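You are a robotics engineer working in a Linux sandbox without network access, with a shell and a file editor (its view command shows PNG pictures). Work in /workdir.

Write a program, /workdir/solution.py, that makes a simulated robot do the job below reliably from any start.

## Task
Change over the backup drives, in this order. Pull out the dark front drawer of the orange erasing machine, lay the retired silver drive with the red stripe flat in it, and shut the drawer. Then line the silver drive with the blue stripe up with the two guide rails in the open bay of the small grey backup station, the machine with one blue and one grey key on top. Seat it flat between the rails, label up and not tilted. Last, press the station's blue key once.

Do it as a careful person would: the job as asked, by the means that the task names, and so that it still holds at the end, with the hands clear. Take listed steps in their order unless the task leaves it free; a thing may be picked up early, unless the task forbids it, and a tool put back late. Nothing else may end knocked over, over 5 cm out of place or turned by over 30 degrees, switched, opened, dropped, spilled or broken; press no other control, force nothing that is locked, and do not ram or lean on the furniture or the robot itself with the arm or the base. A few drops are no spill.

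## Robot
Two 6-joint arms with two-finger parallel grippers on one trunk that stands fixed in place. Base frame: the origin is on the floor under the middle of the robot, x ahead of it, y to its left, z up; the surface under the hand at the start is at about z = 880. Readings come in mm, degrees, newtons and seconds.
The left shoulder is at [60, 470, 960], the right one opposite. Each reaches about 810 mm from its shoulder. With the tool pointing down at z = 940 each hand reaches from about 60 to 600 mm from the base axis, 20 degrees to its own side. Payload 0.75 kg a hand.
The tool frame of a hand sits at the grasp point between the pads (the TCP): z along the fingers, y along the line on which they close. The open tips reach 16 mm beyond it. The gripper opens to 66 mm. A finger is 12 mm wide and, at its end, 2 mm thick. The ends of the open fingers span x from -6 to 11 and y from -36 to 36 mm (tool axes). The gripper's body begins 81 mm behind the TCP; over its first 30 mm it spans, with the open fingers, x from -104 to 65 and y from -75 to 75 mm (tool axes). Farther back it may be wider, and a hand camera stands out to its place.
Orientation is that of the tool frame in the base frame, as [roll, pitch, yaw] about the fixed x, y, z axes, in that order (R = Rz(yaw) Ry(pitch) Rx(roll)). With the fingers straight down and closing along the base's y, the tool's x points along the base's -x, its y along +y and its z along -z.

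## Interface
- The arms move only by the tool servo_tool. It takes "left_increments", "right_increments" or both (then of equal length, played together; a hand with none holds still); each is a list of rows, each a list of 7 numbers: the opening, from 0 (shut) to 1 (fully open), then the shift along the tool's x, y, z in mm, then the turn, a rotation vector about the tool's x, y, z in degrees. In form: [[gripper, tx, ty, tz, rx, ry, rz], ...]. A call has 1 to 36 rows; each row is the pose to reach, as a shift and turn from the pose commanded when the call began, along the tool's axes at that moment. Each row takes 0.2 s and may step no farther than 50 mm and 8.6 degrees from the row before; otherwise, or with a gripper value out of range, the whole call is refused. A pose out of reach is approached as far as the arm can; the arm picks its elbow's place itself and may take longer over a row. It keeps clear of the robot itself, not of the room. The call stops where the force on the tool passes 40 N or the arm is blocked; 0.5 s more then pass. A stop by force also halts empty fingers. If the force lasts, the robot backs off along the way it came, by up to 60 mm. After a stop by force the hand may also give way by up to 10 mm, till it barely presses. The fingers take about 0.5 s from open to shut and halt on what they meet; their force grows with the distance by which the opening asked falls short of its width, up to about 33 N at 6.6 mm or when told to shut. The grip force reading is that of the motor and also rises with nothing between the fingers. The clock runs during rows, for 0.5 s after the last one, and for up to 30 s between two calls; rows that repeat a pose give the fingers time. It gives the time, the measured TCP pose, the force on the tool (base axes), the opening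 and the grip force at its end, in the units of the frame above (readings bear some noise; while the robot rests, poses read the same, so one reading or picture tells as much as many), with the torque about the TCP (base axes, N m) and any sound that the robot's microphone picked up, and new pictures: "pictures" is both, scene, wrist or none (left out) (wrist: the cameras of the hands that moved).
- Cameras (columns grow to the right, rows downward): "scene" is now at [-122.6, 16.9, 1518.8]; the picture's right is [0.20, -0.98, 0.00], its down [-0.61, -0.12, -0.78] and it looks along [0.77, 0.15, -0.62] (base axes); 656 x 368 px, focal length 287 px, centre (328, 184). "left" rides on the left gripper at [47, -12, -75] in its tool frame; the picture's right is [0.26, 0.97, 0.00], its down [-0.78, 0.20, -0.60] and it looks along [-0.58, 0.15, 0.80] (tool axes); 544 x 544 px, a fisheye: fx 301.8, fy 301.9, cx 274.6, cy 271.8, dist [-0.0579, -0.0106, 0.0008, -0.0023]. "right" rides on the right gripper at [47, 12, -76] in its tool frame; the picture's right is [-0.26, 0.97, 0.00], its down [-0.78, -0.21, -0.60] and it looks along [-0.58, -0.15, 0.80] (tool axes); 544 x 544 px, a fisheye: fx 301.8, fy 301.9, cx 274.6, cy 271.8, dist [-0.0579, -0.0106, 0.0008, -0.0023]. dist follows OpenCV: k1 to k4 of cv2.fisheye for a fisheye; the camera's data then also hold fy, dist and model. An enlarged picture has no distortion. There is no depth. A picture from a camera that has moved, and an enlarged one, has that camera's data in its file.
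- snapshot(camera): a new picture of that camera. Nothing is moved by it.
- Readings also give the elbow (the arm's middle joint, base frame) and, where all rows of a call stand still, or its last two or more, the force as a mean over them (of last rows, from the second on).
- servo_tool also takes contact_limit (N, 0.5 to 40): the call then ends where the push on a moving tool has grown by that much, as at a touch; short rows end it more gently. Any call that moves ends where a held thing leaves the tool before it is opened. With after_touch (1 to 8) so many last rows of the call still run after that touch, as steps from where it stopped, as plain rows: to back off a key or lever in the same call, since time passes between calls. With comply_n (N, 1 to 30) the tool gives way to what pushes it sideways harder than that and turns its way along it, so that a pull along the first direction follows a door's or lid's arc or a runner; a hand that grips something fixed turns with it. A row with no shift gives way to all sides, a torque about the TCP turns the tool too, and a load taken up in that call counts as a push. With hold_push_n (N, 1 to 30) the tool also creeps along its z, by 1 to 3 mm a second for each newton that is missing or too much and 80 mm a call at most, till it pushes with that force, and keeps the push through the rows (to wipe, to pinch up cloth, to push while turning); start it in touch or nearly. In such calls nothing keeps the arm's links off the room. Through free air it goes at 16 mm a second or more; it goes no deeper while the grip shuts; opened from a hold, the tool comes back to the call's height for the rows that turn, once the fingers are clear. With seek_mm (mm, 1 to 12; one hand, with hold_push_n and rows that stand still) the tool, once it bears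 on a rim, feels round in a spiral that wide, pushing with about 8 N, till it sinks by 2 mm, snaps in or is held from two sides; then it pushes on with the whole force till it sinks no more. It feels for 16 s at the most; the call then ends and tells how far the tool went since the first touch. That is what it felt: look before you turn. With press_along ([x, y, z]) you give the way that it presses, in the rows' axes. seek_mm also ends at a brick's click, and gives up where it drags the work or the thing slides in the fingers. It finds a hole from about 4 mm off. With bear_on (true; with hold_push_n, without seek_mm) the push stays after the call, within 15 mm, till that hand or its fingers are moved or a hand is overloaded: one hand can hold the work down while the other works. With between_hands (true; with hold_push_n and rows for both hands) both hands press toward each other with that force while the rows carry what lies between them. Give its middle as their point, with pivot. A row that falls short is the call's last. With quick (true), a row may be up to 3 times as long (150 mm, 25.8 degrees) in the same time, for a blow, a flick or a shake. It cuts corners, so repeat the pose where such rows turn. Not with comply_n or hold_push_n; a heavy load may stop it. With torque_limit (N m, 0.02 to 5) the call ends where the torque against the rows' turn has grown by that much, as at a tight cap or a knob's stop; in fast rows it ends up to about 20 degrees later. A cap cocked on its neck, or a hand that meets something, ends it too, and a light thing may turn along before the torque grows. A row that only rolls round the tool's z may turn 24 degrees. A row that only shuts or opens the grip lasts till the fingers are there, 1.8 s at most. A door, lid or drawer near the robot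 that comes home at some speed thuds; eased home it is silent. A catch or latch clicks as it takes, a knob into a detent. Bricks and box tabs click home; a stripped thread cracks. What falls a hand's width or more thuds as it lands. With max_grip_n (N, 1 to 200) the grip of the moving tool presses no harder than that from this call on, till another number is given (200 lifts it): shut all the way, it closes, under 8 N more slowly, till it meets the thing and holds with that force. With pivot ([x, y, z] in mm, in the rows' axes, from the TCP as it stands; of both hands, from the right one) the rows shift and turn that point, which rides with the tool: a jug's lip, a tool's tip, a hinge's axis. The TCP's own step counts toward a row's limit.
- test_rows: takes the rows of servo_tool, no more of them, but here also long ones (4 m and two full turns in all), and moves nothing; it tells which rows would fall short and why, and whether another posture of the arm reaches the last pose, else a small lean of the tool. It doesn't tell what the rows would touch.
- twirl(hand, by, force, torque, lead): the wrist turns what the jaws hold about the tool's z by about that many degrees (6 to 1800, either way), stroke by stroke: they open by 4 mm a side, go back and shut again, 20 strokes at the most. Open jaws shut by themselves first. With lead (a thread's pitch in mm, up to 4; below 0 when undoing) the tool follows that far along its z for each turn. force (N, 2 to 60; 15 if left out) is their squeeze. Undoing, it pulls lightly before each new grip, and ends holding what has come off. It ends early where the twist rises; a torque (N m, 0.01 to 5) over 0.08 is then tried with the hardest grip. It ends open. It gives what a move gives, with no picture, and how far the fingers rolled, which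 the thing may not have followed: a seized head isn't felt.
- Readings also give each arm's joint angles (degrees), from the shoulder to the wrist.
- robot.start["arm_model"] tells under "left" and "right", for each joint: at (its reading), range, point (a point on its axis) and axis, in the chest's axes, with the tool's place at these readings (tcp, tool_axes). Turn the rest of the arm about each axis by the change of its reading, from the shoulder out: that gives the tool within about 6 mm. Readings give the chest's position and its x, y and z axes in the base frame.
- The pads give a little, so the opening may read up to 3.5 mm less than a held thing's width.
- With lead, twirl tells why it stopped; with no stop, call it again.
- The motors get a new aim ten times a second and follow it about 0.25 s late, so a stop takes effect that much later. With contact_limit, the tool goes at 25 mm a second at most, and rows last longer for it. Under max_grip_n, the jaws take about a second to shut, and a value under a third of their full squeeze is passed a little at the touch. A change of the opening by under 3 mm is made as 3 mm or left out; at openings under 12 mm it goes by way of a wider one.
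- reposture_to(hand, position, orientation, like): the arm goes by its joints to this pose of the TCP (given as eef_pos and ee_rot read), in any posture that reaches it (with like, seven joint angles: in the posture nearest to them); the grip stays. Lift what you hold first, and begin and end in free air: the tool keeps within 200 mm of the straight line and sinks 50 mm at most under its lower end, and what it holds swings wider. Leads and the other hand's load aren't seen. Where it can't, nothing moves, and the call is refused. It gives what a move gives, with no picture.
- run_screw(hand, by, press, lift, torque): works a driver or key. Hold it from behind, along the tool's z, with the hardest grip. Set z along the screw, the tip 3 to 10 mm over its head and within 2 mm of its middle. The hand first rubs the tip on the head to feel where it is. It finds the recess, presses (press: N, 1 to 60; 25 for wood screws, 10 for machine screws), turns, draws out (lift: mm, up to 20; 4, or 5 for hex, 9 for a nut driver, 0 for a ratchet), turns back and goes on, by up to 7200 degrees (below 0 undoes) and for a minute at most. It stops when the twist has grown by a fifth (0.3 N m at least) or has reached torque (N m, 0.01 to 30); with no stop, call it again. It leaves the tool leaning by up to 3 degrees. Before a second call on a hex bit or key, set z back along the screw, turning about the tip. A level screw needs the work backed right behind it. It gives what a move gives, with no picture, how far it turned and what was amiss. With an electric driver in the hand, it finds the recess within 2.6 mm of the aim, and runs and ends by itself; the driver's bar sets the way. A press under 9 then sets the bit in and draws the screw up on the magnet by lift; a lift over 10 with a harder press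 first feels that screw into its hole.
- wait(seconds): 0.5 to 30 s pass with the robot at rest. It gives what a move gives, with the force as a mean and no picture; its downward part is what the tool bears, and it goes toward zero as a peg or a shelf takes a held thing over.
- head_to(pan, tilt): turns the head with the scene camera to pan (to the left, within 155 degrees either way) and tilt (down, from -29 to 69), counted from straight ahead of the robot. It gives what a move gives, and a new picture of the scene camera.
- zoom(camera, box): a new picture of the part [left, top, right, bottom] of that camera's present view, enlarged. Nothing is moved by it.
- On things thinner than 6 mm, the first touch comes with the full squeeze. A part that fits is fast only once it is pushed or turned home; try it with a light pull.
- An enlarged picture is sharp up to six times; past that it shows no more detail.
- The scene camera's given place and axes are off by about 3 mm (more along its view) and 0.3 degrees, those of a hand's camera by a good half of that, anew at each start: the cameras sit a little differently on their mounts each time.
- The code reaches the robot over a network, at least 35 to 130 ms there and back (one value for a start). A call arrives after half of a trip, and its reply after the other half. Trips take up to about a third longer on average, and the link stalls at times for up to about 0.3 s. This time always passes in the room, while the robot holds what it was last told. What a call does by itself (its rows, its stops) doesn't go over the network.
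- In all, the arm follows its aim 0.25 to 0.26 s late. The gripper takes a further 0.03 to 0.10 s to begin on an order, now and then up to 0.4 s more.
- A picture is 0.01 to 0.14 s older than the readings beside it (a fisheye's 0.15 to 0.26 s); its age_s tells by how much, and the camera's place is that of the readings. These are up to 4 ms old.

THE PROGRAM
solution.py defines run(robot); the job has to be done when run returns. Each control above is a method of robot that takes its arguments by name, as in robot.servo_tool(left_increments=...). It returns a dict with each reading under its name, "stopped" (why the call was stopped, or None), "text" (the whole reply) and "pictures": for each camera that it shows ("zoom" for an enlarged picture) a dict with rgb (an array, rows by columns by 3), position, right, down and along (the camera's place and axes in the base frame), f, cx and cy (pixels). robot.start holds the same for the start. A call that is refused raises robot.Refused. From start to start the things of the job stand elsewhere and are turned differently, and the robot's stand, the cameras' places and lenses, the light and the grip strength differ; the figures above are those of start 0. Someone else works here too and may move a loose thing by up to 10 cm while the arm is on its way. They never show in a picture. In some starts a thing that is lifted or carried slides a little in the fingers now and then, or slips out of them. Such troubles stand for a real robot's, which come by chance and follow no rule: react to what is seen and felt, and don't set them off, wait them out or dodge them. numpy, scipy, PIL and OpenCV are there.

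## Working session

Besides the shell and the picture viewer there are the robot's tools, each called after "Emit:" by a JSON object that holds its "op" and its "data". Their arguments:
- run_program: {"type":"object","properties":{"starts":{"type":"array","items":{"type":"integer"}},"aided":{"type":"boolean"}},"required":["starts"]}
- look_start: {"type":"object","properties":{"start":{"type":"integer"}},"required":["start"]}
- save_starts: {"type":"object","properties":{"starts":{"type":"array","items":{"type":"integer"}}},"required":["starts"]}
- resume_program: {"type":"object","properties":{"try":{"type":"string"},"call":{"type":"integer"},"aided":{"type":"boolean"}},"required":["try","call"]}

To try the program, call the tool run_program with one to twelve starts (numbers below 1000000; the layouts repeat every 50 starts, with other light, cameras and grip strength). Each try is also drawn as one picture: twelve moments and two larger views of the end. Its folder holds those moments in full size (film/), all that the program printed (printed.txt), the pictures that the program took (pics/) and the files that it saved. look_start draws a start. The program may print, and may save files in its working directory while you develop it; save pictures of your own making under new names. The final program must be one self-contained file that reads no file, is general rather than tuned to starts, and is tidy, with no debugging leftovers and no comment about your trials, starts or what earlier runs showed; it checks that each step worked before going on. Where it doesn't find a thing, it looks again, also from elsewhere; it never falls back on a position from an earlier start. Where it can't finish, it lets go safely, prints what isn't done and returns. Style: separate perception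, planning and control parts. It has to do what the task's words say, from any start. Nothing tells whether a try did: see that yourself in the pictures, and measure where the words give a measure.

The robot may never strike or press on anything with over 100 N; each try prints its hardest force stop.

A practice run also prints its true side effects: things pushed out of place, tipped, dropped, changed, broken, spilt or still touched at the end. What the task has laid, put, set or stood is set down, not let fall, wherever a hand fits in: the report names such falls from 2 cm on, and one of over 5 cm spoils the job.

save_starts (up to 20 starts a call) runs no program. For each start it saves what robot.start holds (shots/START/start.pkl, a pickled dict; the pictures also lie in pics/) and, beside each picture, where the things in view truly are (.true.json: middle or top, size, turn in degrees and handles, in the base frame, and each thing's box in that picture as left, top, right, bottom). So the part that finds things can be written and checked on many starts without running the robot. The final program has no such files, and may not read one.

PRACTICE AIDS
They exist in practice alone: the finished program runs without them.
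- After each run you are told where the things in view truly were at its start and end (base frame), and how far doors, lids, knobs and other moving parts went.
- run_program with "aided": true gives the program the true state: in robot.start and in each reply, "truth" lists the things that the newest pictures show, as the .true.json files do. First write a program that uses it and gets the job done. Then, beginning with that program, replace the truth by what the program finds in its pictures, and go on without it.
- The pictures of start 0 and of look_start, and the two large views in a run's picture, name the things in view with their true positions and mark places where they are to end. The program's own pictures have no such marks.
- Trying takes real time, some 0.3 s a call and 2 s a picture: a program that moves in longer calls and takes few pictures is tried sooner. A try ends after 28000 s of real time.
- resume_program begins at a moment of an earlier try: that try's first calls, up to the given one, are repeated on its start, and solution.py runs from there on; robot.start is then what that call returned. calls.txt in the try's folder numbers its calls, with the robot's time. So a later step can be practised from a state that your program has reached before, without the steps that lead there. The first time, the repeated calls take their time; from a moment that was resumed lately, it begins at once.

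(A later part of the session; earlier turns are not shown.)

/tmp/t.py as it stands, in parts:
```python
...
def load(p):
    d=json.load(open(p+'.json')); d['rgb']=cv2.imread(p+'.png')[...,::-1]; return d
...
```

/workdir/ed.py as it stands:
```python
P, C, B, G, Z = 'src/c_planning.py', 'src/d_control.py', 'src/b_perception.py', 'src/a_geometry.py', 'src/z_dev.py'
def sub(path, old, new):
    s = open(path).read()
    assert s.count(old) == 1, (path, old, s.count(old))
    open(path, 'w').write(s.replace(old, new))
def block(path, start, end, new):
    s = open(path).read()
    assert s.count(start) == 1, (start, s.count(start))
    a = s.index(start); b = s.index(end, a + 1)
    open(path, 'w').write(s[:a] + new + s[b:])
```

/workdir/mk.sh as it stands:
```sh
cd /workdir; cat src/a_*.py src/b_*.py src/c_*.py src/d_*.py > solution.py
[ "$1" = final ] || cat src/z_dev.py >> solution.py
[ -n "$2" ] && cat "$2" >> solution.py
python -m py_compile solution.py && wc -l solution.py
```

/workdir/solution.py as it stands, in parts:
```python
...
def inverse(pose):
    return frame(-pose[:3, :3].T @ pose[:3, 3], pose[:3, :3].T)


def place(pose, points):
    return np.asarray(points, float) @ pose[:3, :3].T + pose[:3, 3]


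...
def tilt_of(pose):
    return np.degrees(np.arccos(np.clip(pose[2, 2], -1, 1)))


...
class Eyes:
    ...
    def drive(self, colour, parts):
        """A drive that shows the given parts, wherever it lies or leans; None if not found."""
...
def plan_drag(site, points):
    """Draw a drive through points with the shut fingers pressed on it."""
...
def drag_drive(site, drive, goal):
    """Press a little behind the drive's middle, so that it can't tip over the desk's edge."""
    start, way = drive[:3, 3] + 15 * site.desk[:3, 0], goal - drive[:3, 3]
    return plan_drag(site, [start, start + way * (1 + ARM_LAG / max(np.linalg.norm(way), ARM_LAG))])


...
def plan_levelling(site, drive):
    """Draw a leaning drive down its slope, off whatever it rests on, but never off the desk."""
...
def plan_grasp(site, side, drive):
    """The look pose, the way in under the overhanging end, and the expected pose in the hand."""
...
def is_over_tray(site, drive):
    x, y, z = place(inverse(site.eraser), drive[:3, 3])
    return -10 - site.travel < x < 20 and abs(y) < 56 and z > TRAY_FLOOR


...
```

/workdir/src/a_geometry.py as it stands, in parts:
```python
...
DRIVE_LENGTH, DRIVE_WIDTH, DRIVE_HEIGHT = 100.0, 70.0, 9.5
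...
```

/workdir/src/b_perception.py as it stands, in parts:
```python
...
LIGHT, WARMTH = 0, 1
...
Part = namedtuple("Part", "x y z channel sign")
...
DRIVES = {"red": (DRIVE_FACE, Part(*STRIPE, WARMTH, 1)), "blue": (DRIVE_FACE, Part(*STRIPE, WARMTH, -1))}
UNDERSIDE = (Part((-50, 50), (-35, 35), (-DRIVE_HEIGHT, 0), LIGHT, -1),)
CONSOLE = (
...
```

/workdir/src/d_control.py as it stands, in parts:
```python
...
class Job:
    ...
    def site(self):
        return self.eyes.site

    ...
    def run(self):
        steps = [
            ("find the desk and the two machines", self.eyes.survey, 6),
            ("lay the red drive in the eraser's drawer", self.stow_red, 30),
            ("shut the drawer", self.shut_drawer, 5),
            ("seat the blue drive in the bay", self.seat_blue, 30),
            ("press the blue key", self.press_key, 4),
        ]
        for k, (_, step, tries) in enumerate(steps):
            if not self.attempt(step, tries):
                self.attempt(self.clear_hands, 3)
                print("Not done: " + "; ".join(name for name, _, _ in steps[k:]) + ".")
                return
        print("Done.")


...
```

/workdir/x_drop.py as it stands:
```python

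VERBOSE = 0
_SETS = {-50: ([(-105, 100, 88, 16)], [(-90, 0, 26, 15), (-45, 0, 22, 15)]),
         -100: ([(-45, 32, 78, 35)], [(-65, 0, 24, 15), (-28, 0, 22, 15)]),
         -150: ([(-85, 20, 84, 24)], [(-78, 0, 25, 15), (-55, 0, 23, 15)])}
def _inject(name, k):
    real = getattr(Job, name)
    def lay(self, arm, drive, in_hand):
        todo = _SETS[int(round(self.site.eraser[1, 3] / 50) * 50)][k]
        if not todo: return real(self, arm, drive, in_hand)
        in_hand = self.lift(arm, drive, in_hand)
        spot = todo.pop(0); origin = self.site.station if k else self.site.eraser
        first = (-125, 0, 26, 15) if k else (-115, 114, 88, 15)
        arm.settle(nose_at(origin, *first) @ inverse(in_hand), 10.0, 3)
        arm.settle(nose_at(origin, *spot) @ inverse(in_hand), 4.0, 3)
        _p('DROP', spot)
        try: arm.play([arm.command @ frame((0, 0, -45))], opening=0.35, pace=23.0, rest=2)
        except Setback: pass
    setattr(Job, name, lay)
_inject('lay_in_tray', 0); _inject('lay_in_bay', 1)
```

```bash
cd /workdir && python - <<'EOF'
from ed import *
sub(B, "Part((-50, 50), (-35, 35), (-DRIVE_HEIGHT, 0), LIGHT, -1)", "Part((-49.6, 49.6), (-34.7, 34.7), (-9, 0), LIGHT, -1)")
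EOF
sh mk.sh dev x_drop.py
```

```text
1398 solution.py
```

Emit:
{"op": "run_program", "data": {"starts": [55], "aided": true}}

```text
start 55: the program ran to its end; ended at 624 s after 448 calls; force stops 0; side effects: drive old doesn't lie flat; retired drive was let fall 4 cm into its place; picture: runs/026_start55/film.png
truly, at the start (base frame, mm): degausser tray middle [506.0, -150.0, 928.0], slid to 0.0 (shut 0.0, open 145.0); retired drive middle [284.0, 6.0, 885.0], turned -48.0 degrees; weekly backup drive middle [323.0, 162.0, 885.0], turned -48.0 degrees; backup station bay top [577.0, 150.0, 920.0], turned -90.0 degrees; backup station backup key middle [665.0, 178.0, 968.0], slid to -0.0 (shut 0.0, open 2.0); degausser erase key middle [462.0, -220.0, 1015.0], slid to -0.0 (shut 0.0, open 2.0); voice recorder middle [305.0, 360.0, 889.0], turned -76.0 degrees; degausser middle [595.0, -150.0, 965.0], turned -90.0 degrees; backup station middle [595.0, 150.0, 922.0], turned -90.0 degrees; backup station verify key middle [665.0, 122.0, 968.0], slid to -0.0 (shut 0.0, open 2.0); microfiche drawer middle [392.0, 70.0, 740.0], slid to 0.0 (shut 0.0, open 343.0); dictation deck erase key middle [490.0, 495.0, 928.0], slid to -0.0 (shut 0.0, open 2.0); drive crusher lever middle [506.0, -520.0, 1241.0], turned to -0.0 degrees (shut 0.0, open 52.0); recorder charger middle [601.0, 350.0, 900.0], turned -90.0 degrees; dictation cassette middle [275.0, 550.0, 884.0], turned -102.0 degrees
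truly, at the end (base frame, mm): degausser tray middle [364.0, -150.0, 928.0], slid to 141.3 (shut 0.0, open 145.0); retired drive middle [362.0, -131.0, 946.0], turned -90.0 degrees; degausser tray inside top [403.0, -150.0, 919.0], turned -90.0 degrees; weekly backup drive middle [323.0, 162.0, 885.0], turned -48.0 degrees; backup station bay top [577.0, 150.0, 920.0], turned -90.0 degrees; backup station backup key middle [665.0, 178.0, 968.0], slid to -0.0 (shut 0.0, open 2.0); voice recorder middle [305.0, 360.0, 889.0], turned -76.0 degrees; dictation cassette middle [275.0, 550.0, 884.0], turned -102.0 degrees; drive crusher lever middle [506.0, -520.0, 1241.0], turned to -0.0 degrees (shut 0.0, open 52.0); degausser erase key middle [462.0, -220.0, 1015.0], slid to -0.0 (shut 0.0, open 2.0); dictation deck erase key middle [490.0, 495.0, 928.0], slid to -0.0 (shut 0.0, open 2.0); dictation deck stop key middle [490.0, 545.0, 928.0], slid to -0.0 (shut 0.0, open 2.0); drive crusher ram middle [540.0, -520.0, 972.0], slid to 0.0 (shut 0.0, open 30.0); dictation cassette middle [305.0, 660.0, 884.0], turned -81.0 degrees; dictation deck rewind key middle [490.0, 645.0, 928.0], slid to -0.0 (shut 0.0, open 2.0); dictation deck middle [565.0, 570.0, 909.0], turned -90.0 degrees
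truly, parts that move: degausser tray slides from 0 (shut) to 145 (open) mm: 0 at the start, 0 to 145 on the way, 141.3 at the end; backup station backup key slides from 0 (shut) to 2 (open) mm: -0 at the start, -0 to -0 on the way, -0 at the end; degausser erase key slides from 0 (shut) to 2 (open) mm: -0 at the start, -0 to -0 on the way, -0 at the end; backup station verify key slides from 0 (shut) to 2 (open) mm: -0 at the start, -0 to -0 on the way, -0 at the end; microfiche drawer slides from 0 (shut) to 343 (open) mm: 0 at the start, 0 to 0 on the way, 0 at the end; dictation deck erase key slides from 0 (shut) to 2 (open) mm: -0 at the start, -0 to -0 on the way, -0 at the end; drive crusher lever turns from 0 (shut) to 52 (open) degrees: -0 at the start, -0 to -0 on the way, -0 at the end; dictation deck stop key slides from 0 (shut) to 2 (open) mm: -0 at the start, -0 to -0 on the way, -0 at the end
Not done: lay the red drive in the eraser's drawer; shut the drawer; seat the blue drive in the bay; press the blue key.
```

```bash
cd /workdir && grep -e '== ' -e SETB -e 'drive .*yaw' -e 'None' -e picked -e DROP -e touch runs/026_start55/dev.txt | cut -c1-165 | head -60
```

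```text
[ 13] drive red  [277.2   8.1 889.5] yaw -137.9 tilt 0.0 q 1.00 1.00 true [284.0, 6.0, 885.0] -138 0 inset 82.3
[ 13] touch ('left', 'swing', array([248.4,  30.7, 902.7]), array([23.8,  8.8,  0. ]), -50)
[ 26] drive red  [271.9   4.2 889.5] yaw 179.2 tilt 0.0 q 1.00 1.00 true [279.0, 2.0, 885.0] 179 0 inset 76.9
[ 26] touch ('left', 'drag', array([286.8,   4.6, 906. ]), array([-56.9,  -0.8,  -0. ]), 0)
[ 39] drive red  [220.8   5.9 889.5] yaw 179.7 tilt 0.0 q 1.00 1.00 true [227.0, 4.0, 885.0] 179 0 inset 25.9
[ 39] == pull_drawer
[ 58] drive red  [220.8   5.9 889.5] yaw 179.7 tilt 0.0 q 1.00 1.00 true [227.0, 4.0, 885.0] 179 0 inset 25.9
[ 69] picked 9.2
[ 75] DROP (-85, 20, 84, 24)
[ 83] drive red  [ 355.7 -128.1  951.6] yaw -179.7 tilt 26.1 q 0.20 0.20 true [362.0, -131.0, 945.0] -180 26 [-103.7   18.8   71.6] yaw 179.9 tilt 26.1
[ 83] touch ('right', 'drag', array([ 351.4, -129.5,  967.4]), array([ 40.4,   0.4, -19.8]), 0)
[ 97] drive red  [ 345.3 -127.8  954.5] yaw -179.7 tilt 29.7 q 0.18 0.18 true [351.0, -131.0, 948.0] -180 30 [-114.1   19.2   74.5] yaw 179.9 tilt 29.7
[ 97] touch ('right', 'drag', array([ 341. , -129.3,  970.3]), array([ 39.1,   0.3, -22.3]), 0)
[111] drive red  [ 354.9 -127.5  952.8] yaw -179.8 tilt 27.4 q 0.19 0.19 true [361.0, -131.0, 946.0] -180 27 [-104.5   19.4   72.8] yaw 179.9 tilt 27.4
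[111] touch ('right', 'drag', array([ 350.6, -129. ,  968.7]), array([ 40. ,   0.4, -20.7]), 0)
[125] drive red  [ 345.1 -127.5  954.7] yaw -179.7 tilt 29.8 q 0.18 0.18 true [351.0, -131.0, 948.0] -180 30 [-114.4   19.5   74.7] yaw 179.9 tilt 29.8
[125] touch ('right', 'drag', array([ 340.8, -129. ,  970.6]), array([ 39.1,   0.3, -22.3]), 0)
[139] drive red  [ 355.4 -127.5  952.9] yaw -179.7 tilt 27.4 q 0.19 0.19 true [361.0, -131.0, 946.0] -180 28 [-104.    19.4   72.9] yaw 179.9 tilt 27.4
[139] touch ('right', 'drag', array([ 351.1, -129. ,  968.7]), array([ 39.9,   0.3, -20.7]), 0)
[153] drive red  [ 345.1 -127.5  954.6] yaw -179.7 tilt 29.8 q 0.18 0.18 true [351.0, -131.0, 948.0] -180 30 [-114.3   19.4   74.6] yaw 179.9 tilt 29.8
[153] touch ('right', 'drag', array([ 340.8, -129. ,  970.4]), array([ 39.1,   0.3, -22.4]), 0)
[167] drive red  [ 354.4 -127.6  953. ] yaw -179.8 tilt 27.8 q 0.19 0.19 true [360.0, -131.0, 947.0] -180 28 [-105.    19.3   73. ] yaw 179.9 tilt 27.8
[167] touch ('right', 'drag', array([ 350.2, -129. ,  968.8]), array([ 39.8,   0.4, -21. ]), 0)
[181] drive red  [ 344.3 -127.8  954.7] yaw -179.7 tilt 30.2 q 0.19 0.19 true [350.0, -131.0, 948.0] -180 30 [-115.1   19.2   74.7] yaw 179.9 tilt 30.2
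[181] touch ('right', 'drag', array([ 340. , -129.3,  970.6]), array([ 38.9,   0.3, -22.6]), 0)
[195] drive red  [ 354.9 -127.5  952.8] yaw -179.7 tilt 27.4 q 0.18 0.18 true [361.0, -131.0, 946.0] -180 27 [-104.5   19.4   72.8] yaw 179.9 tilt 27.4
[195] touch ('right', 'drag', array([ 350.6, -129. ,  968.7]), array([ 40. ,   0.3, -20.7]), 0)
[209] drive red  [ 344.5 -127.5  954.8] yaw -179.7 tilt 30.0 q 0.18 0.18 true [350.0, -131.0, 948.0] -180 30 [-114.9   19.5   74.8] yaw 179.9 tilt 30.0
[209] touch ('right', 'drag', array([ 340.2, -129. ,  970.6]), array([ 39. ,   0.3, -22.5]), 0)
[223] drive red  [ 355.9 -127.6  952.6] yaw -179.7 tilt 27.3 q 0.18 0.18 true [362.0, -131.0, 946.0] -180 27 [-103.5   19.3   72.6] yaw 179.9 tilt 27.3
[223] touch ('right', 'drag', array([ 351.7, -129. ,  968.4]), array([ 40. ,   0.4, -20.7]), 0)
[237] drive red  [ 345.7 -127.5  954.5] yaw -179.7 tilt 29.5 q 0.18 0.18 true [352.0, -131.0, 948.0] -180 30 [-113.7   19.5   74.5] yaw 179.9 tilt 29.5
[237] touch ('right', 'drag', array([ 341.5, -129. ,  970.4]), array([ 39.2,   0.3, -22.2]), 0)
[251] drive red  [ 354.8 -127.5  953.1] yaw -179.8 tilt 27.8 q 0.19 0.19 true [361.0, -131.0, 947.0] -180 28 [-104.6   19.4   73.1] yaw 179.9 tilt 27.8
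[251] touch ('right', 'drag', array([ 350.5, -129. ,  969. ]), array([ 39.8,   0.3, -21. ]), 0)
[265] drive red  [ 344.  -127.4  955.1] yaw -179.7 tilt 30.1 q 0.17 0.17 true [350.0, -131.0, 948.0] -180 30 [-115.4   19.6   75.1] yaw 179.9 tilt 30.1
[265] touch ('right', 'drag', array([ 339.7, -128.9,  971. ]), array([ 38.9,   0.3, -22.6]), 0)
[279] drive red  [ 356.2 -127.6  952.6] yaw -179.7 tilt 27.3 q 0.19 0.19 true [362.0, -131.0, 946.0] -180 27 [-103.2   19.3   72.6] yaw 179.9 tilt 27.3
[279] touch ('right', 'drag', array([ 351.9, -129.1,  968.4]), array([ 40. ,   0.3, -20.6]), 0)
[294] drive red  [ 344.5 -127.5  954.8] yaw -179.7 tilt 30.0 q 0.18 0.18 true [350.0, -131.0, 948.0] -180 30 [-114.9   19.5   74.8] yaw 179.9 tilt 30.0
[294] touch ('right', 'drag', array([ 340.2, -129. ,  970.7]), array([ 39. ,   0.3, -22.5]), 0)
[308] drive red  [ 356.5 -127.5  952.8] yaw -179.7 tilt 27.4 q 0.19 0.19 true [363.0, -131.0, 946.0] -180 27 [-102.9   19.4   72.8] yaw 179.9 tilt 27.4
[308] touch ('right', 'drag', array([ 352.3, -129. ,  968.7]), array([ 40. ,   0.3, -20.7]), 0)
[325] drive red  [ 342.4 -127.5  955.5] yaw -179.7 tilt 30.9 q 0.18 0.18 true [348.0, -131.0, 949.0] -180 31 [-117.    19.5   75.5] yaw 180.0 tilt 30.9
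[325] touch ('right', 'drag', array([ 338.1, -129. ,  971.3]), array([ 38.6,   0.3, -23.1]), 0)
[339] drive red  [ 356.2 -127.5  952.8] yaw -179.7 tilt 27.2 q 0.18 0.18 true [362.0, -131.0, 946.0] -180 27 [-103.2   19.4   72.8] yaw 179.9 tilt 27.2
[339] touch ('right', 'drag', array([ 351.9, -129. ,  968.7]), array([ 40. ,   0.3, -20.6]), 0)
[354] drive red  [ 345.2 -127.5  954.7] yaw -179.7 tilt 29.7 q 0.18 0.18 true [351.0, -131.0, 948.0] -180 30 [-114.2   19.5   74.7] yaw 179.9 tilt 29.7
[354] touch ('right', 'drag', array([ 340.9, -129. ,  970.6]), array([ 39.1,   0.3, -22.3]), 0)
[368] drive red  [ 355.6 -127.6  952.7] yaw -179.7 tilt 27.3 q 0.19 0.19 true [362.0, -131.0, 946.0] -180 27 [-103.8   19.3   72.7] yaw 179.9 tilt 27.3
[368] touch ('right', 'drag', array([ 351.3, -129. ,  968.6]), array([ 40. ,   0.3, -20.7]), 0)
[382] drive red  [ 345.2 -127.5  954.5] yaw -179.7 tilt 29.8 q 0.18 0.18 true [351.0, -131.0, 948.0] -180 30 [-114.2   19.5   74.5] yaw 179.9 tilt 29.8
[382] touch ('right', 'drag', array([ 340.9, -129. ,  970.4]), array([ 39.1,   0.3, -22.3]), 0)
[396] drive red  [ 354.3 -127.6  952.8] yaw -179.8 tilt 27.7 q 0.19 0.19 true [360.0, -131.0, 947.0] -180 28 [-105.1   19.3   72.8] yaw 179.9 tilt 27.7
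[396] touch ('right', 'drag', array([ 350. , -129.1,  968.7]), array([ 39.8,   0.4, -20.9]), 0)
[410] drive red  [ 344.5 -127.4  955. ] yaw -179.7 tilt 29.9 q 0.19 0.19 true [351.0, -131.0, 948.0] -180 30 [-114.9   19.5   75. ] yaw 179.9 tilt 29.9
[410] touch ('right', 'drag', array([ 340.2, -128.9,  970.8]), array([ 39. ,   0.3, -22.5]), 0)
[424] drive red  [ 354.  -127.6  953.1] yaw -179.8 tilt 27.7 q 0.20 0.20 true [360.0, -131.0, 947.0] -180 28 [-105.4   19.3   73.1] yaw 179.9 tilt 27.7
[424] touch ('right', 'drag', array([ 349.7, -129. ,  968.9]), array([ 39.8,   0.3, -20.9]), 0)
[438] drive red  [ 344.  -127.4  955.2] yaw -179.7 tilt 30.1 q 0.19 0.19 true [350.0, -131.0, 948.0] -180 30 [-115.4   19.6   75.2] yaw 179.9 tilt 30.1
```

```bash
cd /workdir && cat > tr.py <<'EOF'
import pickle,sys,glob,numpy as np
np.set_printoptions(precision=1,suppress=True,linewidth=200)
d,a,b,nm=glob.glob(f'runs/{sys.argv[1]}*')[0],int(sys.argv[2]),int(sys.argv[3]),sys.argv[4]
L=pickle.load(open(d+'/log.pkl','rb'))
for n,name,k,r in L:
    if not a<=n<=b: continue
    if name=='state': print(n,k[0],'pose',r['pose'][:3,3],'tip',(r['pose']@[4,0,16,1])[:3],'lead',r['cmd'][:3,3]-r['read'][:3,3],'F',np.array(last[k+'_wrist_force']),[(t['centre'],t['tilt']) for t in last.get('truth',[]) if t['name'].startswith(nm)])
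    else: last=r
EOF
python tr.py 026_start55 84 108 retired
```

```text
84 r pose [ 321.8 -144.6 1030.6] tip [ 325.3 -143.6 1014.6] lead [4.5 5.3 5.9] F [ -6.2 -10.3  -2. ] [([362.0, -131.0, 945.0], 26)]
85 r pose [ 322.4 -144.  1030.8] tip [ 325.9 -143.1 1014.7] lead [3.9 4.7 5.7] F [ -5.8 -10.6  -2.1] [([362.0, -131.0, 945.0], 26)]
86 r pose [ 352.8 -125.8  999.4] tip [ 357.1 -124.3  983.6] lead [2.8 1.2 4.5] F [-2.6 -1.2  3.7] [([362.0, -131.0, 945.0], 26)]
87 r pose [ 353.2 -128.3  985.6] tip [ 357.6 -126.8  969.8] lead [ 1.1 -0.1  2.3] F [0.1 1.3 5.3] [([362.0, -131.0, 945.0], 26)]
88 r pose [ 351.8 -129.9  975.3] tip [ 356.2 -128.4  959.4] lead [0.8 0.2 2.5] F [0.3 2.6 6.6] [([362.0, -131.0, 945.0], 26)]
89 r pose [ 354.4 -129.7  972.3] tip [ 359.  -128.1  956.5] lead [-1.7 -0.1  5.5] F [ 2.6  2.6 10.3] [([362.0, -131.0, 945.0], 26)]
90 r pose [ 392.1 -131.1  946.2] tip [ 396.5 -129.6  930.4] lead [ 1.6  2.6 12.5] F [-8.2 -9.1  5.7] [([351.0, -131.0, 948.0], 30)]
91 r pose [ 392.9 -127.   999.3] tip [ 396.9 -125.9  983.4] lead [ 0.1 -0.8 16.8] F [ 0.9  1.1 -7.9] [([351.0, -131.0, 948.0], 30)]
92 r pose [ 259.5 -411.5 1120.8] tip [ 255.3 -411.2 1104.8] lead [-4.2 -4.   6. ] F [ 0.9  0.9 -8. ] [([351.0, -131.0, 948.0], 30)]
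98 r pose [ 314.6 -146.  1033.1] tip [ 318.2 -145.  1017. ] lead [2.2 6.1 6.8] F [-5.  -9.6 -1.9] [([351.0, -131.0, 948.0], 30)]
99 r pose [ 315.2 -144.1 1033.2] tip [ 318.8 -143.1 1017.1] lead [1.6 4.2 6.7] F [ -5.8 -10.1  -2.4] [([351.0, -131.0, 948.0], 30)]
100 r pose [ 342.1 -125.3 1006.2] tip [ 346.5 -123.8  990.3] lead [0.8 0.5 1.5] F [-0.4  2.   6.4] [([351.0, -131.0, 948.0], 30)]
101 r pose [ 341.3 -129.6  984.6] tip [ 345.6 -128.1  968.8] lead [0.7 0.7 3.2] F [-0.5  2.   5.6] [([351.0, -131.0, 948.0], 30)]
102 r pose [ 341.1 -131.1  978.3] tip [ 345.4 -129.6  962.5] lead [0.7 2.5 3.2] F [0.8 1.3 5.9] [([351.0, -131.0, 948.0], 30)]
103 r pose [ 345.4 -130.6  974.3] tip [ 349.9 -129.   958.6] lead [-3.5  2.   7.2] F [ 3.9  1.5 10. ] [([351.0, -131.0, 948.0], 30)]
104 r pose [ 379.3 -130.7  951. ] tip [ 383.8 -129.3  935.2] lead [2.2 3.3 9. ] F [ -9.2 -10.2  10. ] [([345.0, -131.0, 951.0], 34)]
105 r pose [ 379.3 -129.   999.6] tip [ 383.3 -128.   983.6] lead [ 1.5  2.1 21.3] F [ 0.6  1.6 -7.6] [([361.0, -131.0, 946.0], 27)]
106 r pose [ 259.5 -414.6 1122.3] tip [ 255.3 -414.2 1106.4] lead [-4.6 -0.2  4.3] F [ 1.4  0.5 -7.3] [([361.0, -131.0, 946.0], 27)]
```

```bash
cd /workdir && cat > e_8.py <<'EOF'
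from ed import *
block(P, "def plan_levelling(", "def plan_grasp(", '''def plan_levelling(site, drive):
    """Draw a leaning drive by its raised end off whatever it rests on, but never off the desk."""
    middle = start = drive[:3, 3]
    slope = -site.desk[:3, 0]
    if tilt_of(drive) > 3:
        slope = (drive[:3, 2] * drive[2, 2] - (0, 0, 1)) / np.linalg.norm(drive[:2, 2])
        start = middle - slope / np.max(np.abs(slope @ drive[:3, :2]) / (40, 26))
    goal = middle + 45 * slope
    if is_over_tray(site, drive):
        goal = place(site.eraser, np.clip(place(inverse(site.eraser), goal), (-110, -25, 0), (-35, 25, 200)))
    elif place(inverse(site.desk), goal)[0] < 40:
        return drag_drive(site, drive, middle + 30 * site.desk[:3, 0])
    return plan_drag(site, [start, start + goal - middle])


''')
EOF
python e_8.py; sed -i 's/self.stow_red, 30)/self.stow_red, 30)/' src/d_control.py; sh mk.sh dev x_drop.py; sed -i 's/self.stow_red, 30)/self.stow_red, 12)/; s/self.seat_blue, 30)/self.seat_blue, 18)/' solution.py
```

```text
1400 solution.py
```

Emit:
{"op": "run_program", "data": {"starts": [55], "aided": true}}

```text
start 55: the program ran to its end; ended at 479 s after 311 calls; force stops 0; side effects: none; picture: runs/027_start55/film.png
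truly, at the start (base frame, mm): degausser tray middle [506.0, -150.0, 928.0], slid to 0.0 (shut 0.0, open 145.0); retired drive middle [284.0, 6.0, 885.0], turned -48.0 degrees; weekly backup drive middle [323.0, 162.0, 885.0], turned -48.0 degrees; backup station bay top [577.0, 150.0, 920.0], turned -90.0 degrees; backup station backup key middle [665.0, 178.0, 968.0], slid to -0.0 (shut 0.0, open 2.0); degausser erase key middle [462.0, -220.0, 1015.0], slid to -0.0 (shut 0.0, open 2.0); voice recorder middle [305.0, 360.0, 889.0], turned -76.0 degrees; degausser middle [595.0, -150.0, 965.0], turned -90.0 degrees; backup station middle [595.0, 150.0, 922.0], turned -90.0 degrees; backup station verify key middle [665.0, 122.0, 968.0], slid to -0.0 (shut 0.0, open 2.0); microfiche drawer middle [392.0, 70.0, 740.0], slid to 0.0 (shut 0.0, open 343.0); dictation deck erase key middle [490.0, 495.0, 928.0], slid to -0.0 (shut 0.0, open 2.0); drive crusher lever middle [506.0, -520.0, 1241.0], turned to -0.0 degrees (shut 0.0, open 52.0); recorder charger middle [601.0, 350.0, 900.0], turned -90.0 degrees; dictation cassette middle [275.0, 550.0, 884.0], turned -102.0 degrees
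truly, at the end (base frame, mm): degausser tray middle [506.0, -150.0, 928.0], slid to -0.0 (shut 0.0, open 145.0); retired drive middle [519.0, -137.0, 924.0], turned -90.0 degrees; weekly backup drive middle [578.0, 148.0, 925.0], turned 90.0 degrees; backup station bay top [577.0, 150.0, 920.0], turned -90.0 degrees; backup station backup key middle [665.0, 178.0, 968.0], slid to -0.0 (shut 0.0, open 2.0); voice recorder middle [305.0, 360.0, 889.0], turned -76.0 degrees; dictation cassette middle [275.0, 550.0, 884.0], turned -102.0 degrees; drive crusher lever middle [506.0, -520.0, 1241.0], turned to -0.0 degrees (shut 0.0, open 52.0); degausser erase key middle [462.0, -220.0, 1015.0], slid to -0.0 (shut 0.0, open 2.0); dictation deck erase key middle [490.0, 495.0, 928.0], slid to -0.0 (shut 0.0, open 2.0); dictation deck stop key middle [490.0, 545.0, 928.0], slid to -0.0 (shut 0.0, open 2.0); drive crusher ram middle [540.0, -520.0, 972.0], slid to 0.0 (shut 0.0, open 30.0); dictation cassette middle [305.0, 660.0, 884.0], turned -81.0 degrees; dictation deck rewind key middle [490.0, 645.0, 928.0], slid to -0.0 (shut 0.0, open 2.0); dictation deck middle [565.0, 570.0, 909.0], turned -90.0 degrees; index d drawer middle [404.0, 447.0, 742.0], slid to 0.0 (shut 0.0, open 343.0)
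truly, parts that move: degausser tray slides from 0 (shut) to 145 (open) mm: 0 at the start, 0 to 145 on the way, -0 at the end; backup station backup key slides from 0 (shut) to 2 (open) mm: -0 at the start, -0 to 2 on the way, -0 at the end; degausser erase key slides from 0 (shut) to 2 (open) mm: -0 at the start, -0 to -0 on the way, -0 at the end; backup station verify key slides from 0 (shut) to 2 (open) mm: -0 at the start, -0 to -0 on the way, -0 at the end; microfiche drawer slides from 0 (shut) to 343 (open) mm: 0 at the start, 0 to 0 on the way, 0 at the end; dictation deck erase key slides from 0 (shut) to 2 (open) mm: -0 at the start, -0 to -0 on the way, -0 at the end; drive crusher lever turns from 0 (shut) to 52 (open) degrees: -0 at the start, -0 to -0 on the way, -0 at the end; dictation deck stop key slides from 0 (shut) to 2 (open) mm: -0 at the start, -0 to -0 on the way, -0 at the end
Done.
```

```bash
cd /workdir && grep -e '== ' -e SETB -e 'drive .*yaw' -e 'None' -e picked -e DROP -e touch runs/027_start55/dev.txt | cut -c1-165 | sed -n '8,50p'
```

```text
[ 69] picked 8.9
[ 75] DROP (-85, 20, 84, 24)
[ 83] drive red  [ 353.4 -132.5  952.3] yaw -179.8 tilt 26.7 q 0.18 0.18 true [360.0, -136.0, 946.0] -180 27 [-105.9   14.4   72.3] yaw 179.9 tilt 26.7
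[ 83] touch ('right', 'drag', array([ 317.6, -133. ,  986.8]), array([ 40.2,   0.4, -20.2]), 0)
[ 96] drive red  [ 367.5 -133.4  929.5] yaw -179.7 tilt 0.0 q 0.77 0.77 true [375.0, -137.0, 924.0] -180 0 [-91.9  13.4  49.5] yaw 179.9 tilt 0.0
[ 97] == push_drawer
[116] drive blue  [315.  163.8 889.5] yaw -137.7 tilt 0.0 q 1.00 1.00 true [323.0, 162.0, 885.0] -138 0 inset 121.0
[116] touch ('left', 'swing', array([295.3, 194.7, 902.7]), array([-11.3, -37.8,   0. ]), 77)
[128] drive blue  [320.8 165.7 889.5] yaw -69.0 tilt 0.0 q 0.97 0.97 true [329.0, 164.0, 885.0] -69 0 inset 126.8
[128] touch ('left', 'swing', array([281.8, 158.6, 902.7]), array([ 33.5, -27.3,   0. ]), 77)
[140] drive blue  [316.7 168.6 889.5] yaw 0.4 tilt 0.0 q 0.86 0.86 true [325.0, 167.0, 885.0] 0 0 inset 122.7
[140] touch ('left', 'drag', array([331.5, 168.9, 906. ]), array([-102.7,   -2.4,   -0. ]), 0)
[152] drive blue  [218.3 169.2 889.5] yaw 1.3 tilt 0.0 q 0.84 0.84 true [226.0, 168.0, 885.0] 1 0 inset 24.4
[162] picked 8.9
[169] DROP (-78, 0, 25, 15)
[175] drive blue  [411.3 149.1 889.5] yaw -29.0 tilt 0.0 q 0.86 0.86 true [420.0, 147.0, 885.0] -29 0 inset 217.3
[175] touch ('left', 'swing', array([434.3, 177.7, 902.7]), array([-18.3,   2.9,   0. ]), 37)
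[187] drive blue  [410.4 151.8 889.5] yaw -2.2 tilt 0.0 q 0.87 0.87 true [419.0, 150.0, 885.0] -2 0 inset 216.4
[187] touch ('left', 'drag', array([425.3, 152.1, 906. ]), array([-196.4,   -0.5,   -0. ]), 0)
[199] drive blue  [218.9 155.  889.5] yaw -1.1 tilt 0.0 q 0.84 0.84 true [226.0, 154.0, 885.0] -1 0 inset 24.9
[211] picked 8.9
[218] DROP (-55, 0, 23, 15)
[224] drive blue  [410.5 184.4 889.5] yaw 4.0 tilt 0.0 q 0.86 0.86 true [419.0, 182.0, 885.0] 4 0 inset 216.7
[224] touch ('left', 'drag', array([425.3, 184.7, 906. ]), array([-196.6,   -3.2,   -0. ]), 0)
[236] drive blue  [219.8 183.9 889.5] yaw 5.4 tilt 0.0 q 0.81 0.81 true [227.0, 183.0, 885.0] 5 0 inset 26.0
[247] picked 8.9
[247] == lay_in_bay
[277] drive blue  [509.2 152.4 929.5] yaw 0.1 tilt 0.0 q 0.86 0.86 true [518.0, 150.0, 925.0] 0 0 [-57.1  -0.4   9.5] yaw -0.2 tilt 0.0
[277] touch ('left', 'drag', array([522.6, 154.9, 945.4]), array([69.1,  0.7, -0. ]), 0)
[289] drive blue  [568.8 150.9 929.5] yaw 0.2 tilt 0.0 q 0.87 0.87 true [578.0, 148.0, 925.0] 0 0 [ 2.4 -2.2  9.5] yaw -0.0 tilt 0.0
[289] == press_key
[310] == press_key
```

```bash
cd /workdir && sh mk.sh && rm -rf src_bak2 && cp -r src src_bak2
```

```text
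1380 solution.py
```

Emit:
{"op": "run_program", "data": {"starts": [8,64,69,150,151,153,157,163,165,166,168,155], "aided": true}}

```text
start 8: the program ran to its end; ended at 325 s after 227 calls; force stops 0; side effects: none; picture: runs/028_start8/film.png
truly, at the start (base frame, mm): degausser tray middle [556.0, -150.0, 928.0], slid to 0.0 (shut 0.0, open 145.0); retired drive middle [349.0, 8.0, 885.0], turned -168.0 degrees; weekly backup drive middle [357.0, 146.0, 885.0], turned 9.0 degrees; backup station bay top [627.0, 150.0, 920.0], turned -90.0 degrees; backup station backup key middle [715.0, 178.0, 968.0], slid to -0.0 (shut 0.0, open 2.0); drive crusher lever middle [556.0, -520.0, 1241.0], turned to -0.0 degrees (shut 0.0, open 52.0); voice recorder middle [355.0, 360.0, 889.0], turned -76.0 degrees; drive crusher ram middle [590.0, -520.0, 972.0], slid to 0.0 (shut 0.0, open 30.0); degausser erase key middle [512.0, -220.0, 1015.0], slid to -0.0 (shut 0.0, open 2.0); microfiche drawer middle [442.0, 71.0, 740.0], slid to 0.0 (shut 0.0, open 343.0); backup station middle [645.0, 150.0, 922.0], turned -90.0 degrees
truly, at the end (base frame, mm): degausser tray middle [556.0, -150.0, 928.0], slid to -0.0 (shut 0.0, open 145.0); retired drive middle [619.0, -149.0, 924.0], turned -90.0 degrees; weekly backup drive middle [628.0, 148.0, 925.0], turned 90.0 degrees; backup station bay top [627.0, 150.0, 920.0], turned -90.0 degrees; backup station backup key middle [715.0, 178.0, 968.0], slid to -0.0 (shut 0.0, open 2.0); voice recorder middle [355.0, 360.0, 889.0], turned -76.0 degrees; dictation cassette middle [325.0, 550.0, 884.0], turned -102.0 degrees; drive crusher lever middle [556.0, -520.0, 1241.0], turned to -0.0 degrees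 (shut 0.0, open 52.0); degausser erase key middle [512.0, -220.0, 1015.0], slid to -0.0 (shut 0.0, open 2.0); dictation deck erase key middle [540.0, 495.0, 928.0], slid to -0.0 (shut 0.0, open 2.0); dictation cassette middle [355.0, 660.0, 884.0], turned -81.0 degrees; dictation deck stop key middle [540.0, 545.0, 928.0], slid to -0.0 (shut 0.0, open 2.0); drive crusher ram middle [590.0, -520.0, 972.0], slid to 0.0 (shut 0.0, open 30.0); index d drawer middle [454.0, 447.0, 742.0], slid to 0.0 (shut 0.0, open 343.0); dictation deck middle [615.0, 570.0, 909.0], turned -90.0 degrees
truly, parts that move: degausser tray slides from 0 (shut) to 145 (open) mm: 0 at the start, 0 to 145 on the way, -0 at the end; backup station backup key slides from 0 (shut) to 2 (open) mm: -0 at the start, -0 to 2 on the way, -0 at the end; drive crusher lever turns from 0 (shut) to 52 (open) degrees: -0 at the start, -0 to -0 on the way, -0 at the end; drive crusher ram slides from 0 (shut) to 30 (open) mm: 0 at the start, 0 to 0 on the way, 0 at the end; degausser erase key slides from 0 (shut) to 2 (open) mm: -0 at the start, -0 to -0 on the way, -0 at the end; microfiche drawer slides from 0 (shut) to 343 (open) mm: 0 at the start, 0 to 0 on the way, 0 at the end; dictation deck erase key slides from 0 (shut) to 2 (open) mm: -0 at the start, -0 to -0 on the way, -0 at the end; index d drawer slides from 0 (shut) to 343 (open) mm: 0 at the start, 0 to 0 on the way, 0 at the end
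Done.

start 64: the program ran to its end; ended at 297 s after 201 calls; force stops 0; side effects: none; picture: runs/028_start64/film.png
truly, at the start (base frame, mm): degausser tray middle [506.0, -100.0, 928.0], slid to 0.0 (shut 0.0, open 145.0); retired drive middle [333.0, 50.0, 885.0], turned -158.0 degrees; weekly backup drive middle [286.0, 219.0, 885.0], turned 23.0 degrees; backup station bay top [577.0, 200.0, 920.0], turned -90.0 degrees; backup station backup key middle [665.0, 228.0, 968.0], slid to -0.0 (shut 0.0, open 2.0); drive crusher lever middle [506.0, -470.0, 1241.0], turned to -0.0 degrees (shut 0.0, open 52.0); voice recorder middle [305.0, 410.0, 889.0], turned -76.0 degrees; drive crusher ram middle [540.0, -470.0, 972.0], slid to 0.0 (shut 0.0, open 30.0); backup station middle [595.0, 200.0, 922.0], turned -90.0 degrees; microfiche drawer middle [392.0, 120.0, 740.0], slid to 0.0 (shut 0.0, open 343.0); backup station verify key middle [665.0, 172.0, 968.0], slid to -0.0 (shut 0.0, open 2.0); degausser erase key middle [462.0, -170.0, 1015.0], slid to -0.0 (shut 0.0, open 2.0); dictation deck erase key middle [490.0, 545.0, 928.0], slid to -0.0 (shut 0.0, open 2.0)
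truly, at the end (base frame, mm): degausser tray middle [506.0, -100.0, 928.0], slid to -0.0 (shut 0.0, open 145.0); weekly backup drive middle [578.0, 199.0, 925.0], turned 90.0 degrees; backup station bay top [577.0, 200.0, 920.0], turned -90.0 degrees; backup station backup key middle [665.0, 228.0, 968.0], slid to -0.0 (shut 0.0, open 2.0); voice recorder middle [305.0, 410.0, 889.0], turned -76.0 degrees; drive crusher lever middle [506.0, -470.0, 1241.0], turned to -0.0 degrees (shut 0.0, open 52.0); dictation cassette middle [275.0, 600.0, 884.0], turned -102.0 degrees; drive crusher ram middle [540.0, -470.0, 972.0], slid to 0.0 (shut 0.0, open 30.0); dictation deck erase key middle [490.0, 545.0, 928.0], slid to -0.0 (shut 0.0, open 2.0); degausser erase key middle [462.0, -170.0, 1015.0], slid to -0.0 (shut 0.0, open 2.0); dictation deck play key middle [490.0, 645.0, 928.0], slid to -0.0 (shut 0.0, open 2.0); dictation cassette middle [305.0, 710.0, 884.0], turned -81.0 degrees; index d drawer middle [404.0, 497.0, 742.0], slid to 0.0 (shut 0.0, open 343.0); dictation deck middle [565.0, 620.0, 909.0], turned -90.0 degrees; recorder charger middle [601.0, 400.0, 900.0], turned -90.0 degrees; dictation deck cassette lid middle [582.0, 670.0, 936.0], turned to -0.0 degrees (shut 0.0, open 95.0)
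truly, parts that move: degausser tray slides from 0 (shut) to 145 (open) mm: 0 at the start, 0 to 145 on the way, -0 at the end; backup station backup key slides from 0 (shut) to 2 (open) mm: -0 at the start, -0 to 2 on the way, -0 at the end; drive crusher lever turns from 0 (shut) to 52 (open) degrees: -0 at the start, -0 to -0 on the way, -0 at the end; drive crusher ram slides from 0 (shut) to 30 (open) mm: 0 at the start, 0 to 0 on the way, 0 at the end; microfiche drawer slides from 0 (shut) to 343 (open) mm: 0 at the start, 0 to 0 on the way, 0 at the end; backup station verify key slides from 0 (shut) to 2 (open) mm: -0 at the start, -0 to -0 on the way, -0 at the end; degausser erase key slides from 0 (shut) to 2 (open) mm: -0 at the start, -0 to -0 on the way, -0 at the end; dictation deck erase key slides from 0 (shut) to 2 (open) mm: -0 at the start, -0 to -0 on the way, -0 at the end
Done.

start 69: the program ran to its end; ended at 321 s after 230 calls; force stops 0; side effects: none; picture: runs/028_start69/film.png
truly, at the start (base frame, mm): degausser tray middle [506.0, -150.0, 928.0], slid to 0.0 (shut 0.0, open 145.0); retired drive middle [326.0, 31.0, 885.0], turned -65.0 degrees; weekly backup drive middle [306.0, 159.0, 885.0], turned -33.0 degrees; backup station bay top [577.0, 150.0, 920.0], turned -90.0 degrees; backup station backup key middle [665.0, 178.0, 968.0], slid to -0.0 (shut 0.0, open 2.0); drive crusher lever middle [506.0, -520.0, 1241.0], turned to -0.0 degrees (shut 0.0, open 52.0); drive crusher ram middle [540.0, -520.0, 972.0], slid to 0.0 (shut 0.0, open 30.0); voice recorder middle [305.0, 360.0, 889.0], turned -76.0 degrees; degausser erase key middle [462.0, -220.0, 1015.0], slid to -0.0 (shut 0.0, open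 2.0); backup station middle [595.0, 150.0, 922.0], turned -90.0 degrees; microfiche drawer middle [392.0, 70.0, 740.0], slid to 0.0 (shut 0.0, open 343.0); backup station verify key middle [665.0, 122.0, 968.0], slid to -0.0 (shut 0.0, open 2.0); degausser middle [595.0, -150.0, 965.0], turned -90.0 degrees
truly, at the end (base frame, mm): degausser tray middle [506.0, -150.0, 928.0], slid to -0.0 (shut 0.0, open 145.0); weekly backup drive middle [578.0, 148.0, 925.0], turned 90.0 degrees; backup station bay top [577.0, 150.0, 920.0], turned -90.0 degrees; backup station backup key middle [665.0, 178.0, 968.0], slid to -0.0 (shut 0.0, open 2.0); voice recorder middle [305.0, 360.0, 889.0], turned -76.0 degrees; dictation cassette middle [275.0, 550.0, 884.0], turned -102.0 degrees; drive crusher lever middle [506.0, -520.0, 1241.0], turned to -0.0 degrees (shut 0.0, open 52.0); degausser erase key middle [462.0, -220.0, 1015.0], slid to -0.0 (shut 0.0, open 2.0); dictation deck erase key middle [490.0, 495.0, 928.0], slid to -0.0 (shut 0.0, open 2.0); dictation deck stop key middle [490.0, 545.0, 928.0], slid to -0.0 (shut 0.0, open 2.0); drive crusher ram middle [540.0, -520.0, 972.0], slid to 0.0 (shut 0.0, open 30.0); dictation cassette middle [305.0, 660.0, 884.0], turned -81.0 degrees; dictation deck rewind key middle [490.0, 645.0, 928.0], slid to -0.0 (shut 0.0, open 2.0); dictation deck middle [565.0, 570.0, 909.0], turned -90.0 degrees; index d drawer middle [404.0, 447.0, 742.0], slid to 0.0 (shut 0.0, open 343.0); dictation deck cassette lid middle [582.0, 620.0, 936.0], turned to -0.0 degrees (shut 0.0, open 95.0)
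truly, parts that move: degausser tray slides from 0 (shut) to 145 (open) mm: 0 at the start, 0 to 145 on the way, -0 at the end; backup station backup key slides from 0 (shut) to 2 (open) mm: -0 at the start, -0 to 2 on the way, -0 at the end; drive crusher lever turns from 0 (shut) to 52 (open) degrees: -0 at the start, -0 to -0 on the way, -0 at the end; drive crusher ram slides from 0 (shut) to 30 (open) mm: 0 at the start, 0 to 0 on the way, 0 at the end; degausser erase key slides from 0 (shut) to 2 (open) mm: -0 at the start, -0 to -0 on the way, -0 at the end; microfiche drawer slides from 0 (shut) to 343 (open) mm: 0 at the start, 0 to 0 on the way, 0 at the end; backup station verify key slides from 0 (shut) to 2 (open) mm: -0 at the start, -0 to -0 on the way, -0 at the end; dictation deck erase key slides from 0 (shut) to 2 (open) mm: -0 at the start, -0 to -0 on the way, -0 at the end
Done.

start 150: the program ran to its end; ended at 309 s after 230 calls; force stops 0; side effects: none; picture: runs/028_start150/film.png
truly, at the start (base frame, mm): degausser tray middle [506.0, -50.0, 928.0], slid to 0.0 (shut 0.0, open 145.0); retired drive middle [316.0, 112.0, 885.0], turned 160.0 degrees; weekly backup drive middle [291.0, 269.0, 885.0], turned -131.0 degrees; backup station bay top [577.0, 250.0, 920.0], turned -90.0 degrees; backup station backup key middle [665.0, 278.0, 968.0], slid to -0.0 (shut 0.0, open 2.0); drive crusher lever middle [506.0, -420.0, 1241.0], turned to -0.0 degrees (shut 0.0, open 52.0); voice recorder middle [305.0, 460.0, 889.0], turned -76.0 degrees; drive crusher ram middle [540.0, -420.0, 972.0], slid to 0.0 (shut 0.0, open 30.0); backup station middle [595.0, 250.0, 922.0], turned -90.0 degrees; degausser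 power switch middle [459.0, 51.0, 938.0], slid to 0.0 (shut 0.0, open 12.0); dictation deck erase key middle [490.0, 595.0, 928.0], slid to -0.0 (shut 0.0, open 2.0); backup station verify key middle [665.0, 222.0, 968.0], slid to -0.0 (shut 0.0, open 2.0); recorder charger middle [601.0, 450.0, 900.0], turned -90.0 degrees; dictation deck stop key middle [490.0, 645.0, 928.0], slid to -0.0 (shut 0.0, open 2.0); dictation cassette middle [275.0, 650.0, 884.0], turned -102.0 degrees; degausser erase key middle [462.0, -120.0, 1015.0], slid to -0.0 (shut 0.0, open 2.0)
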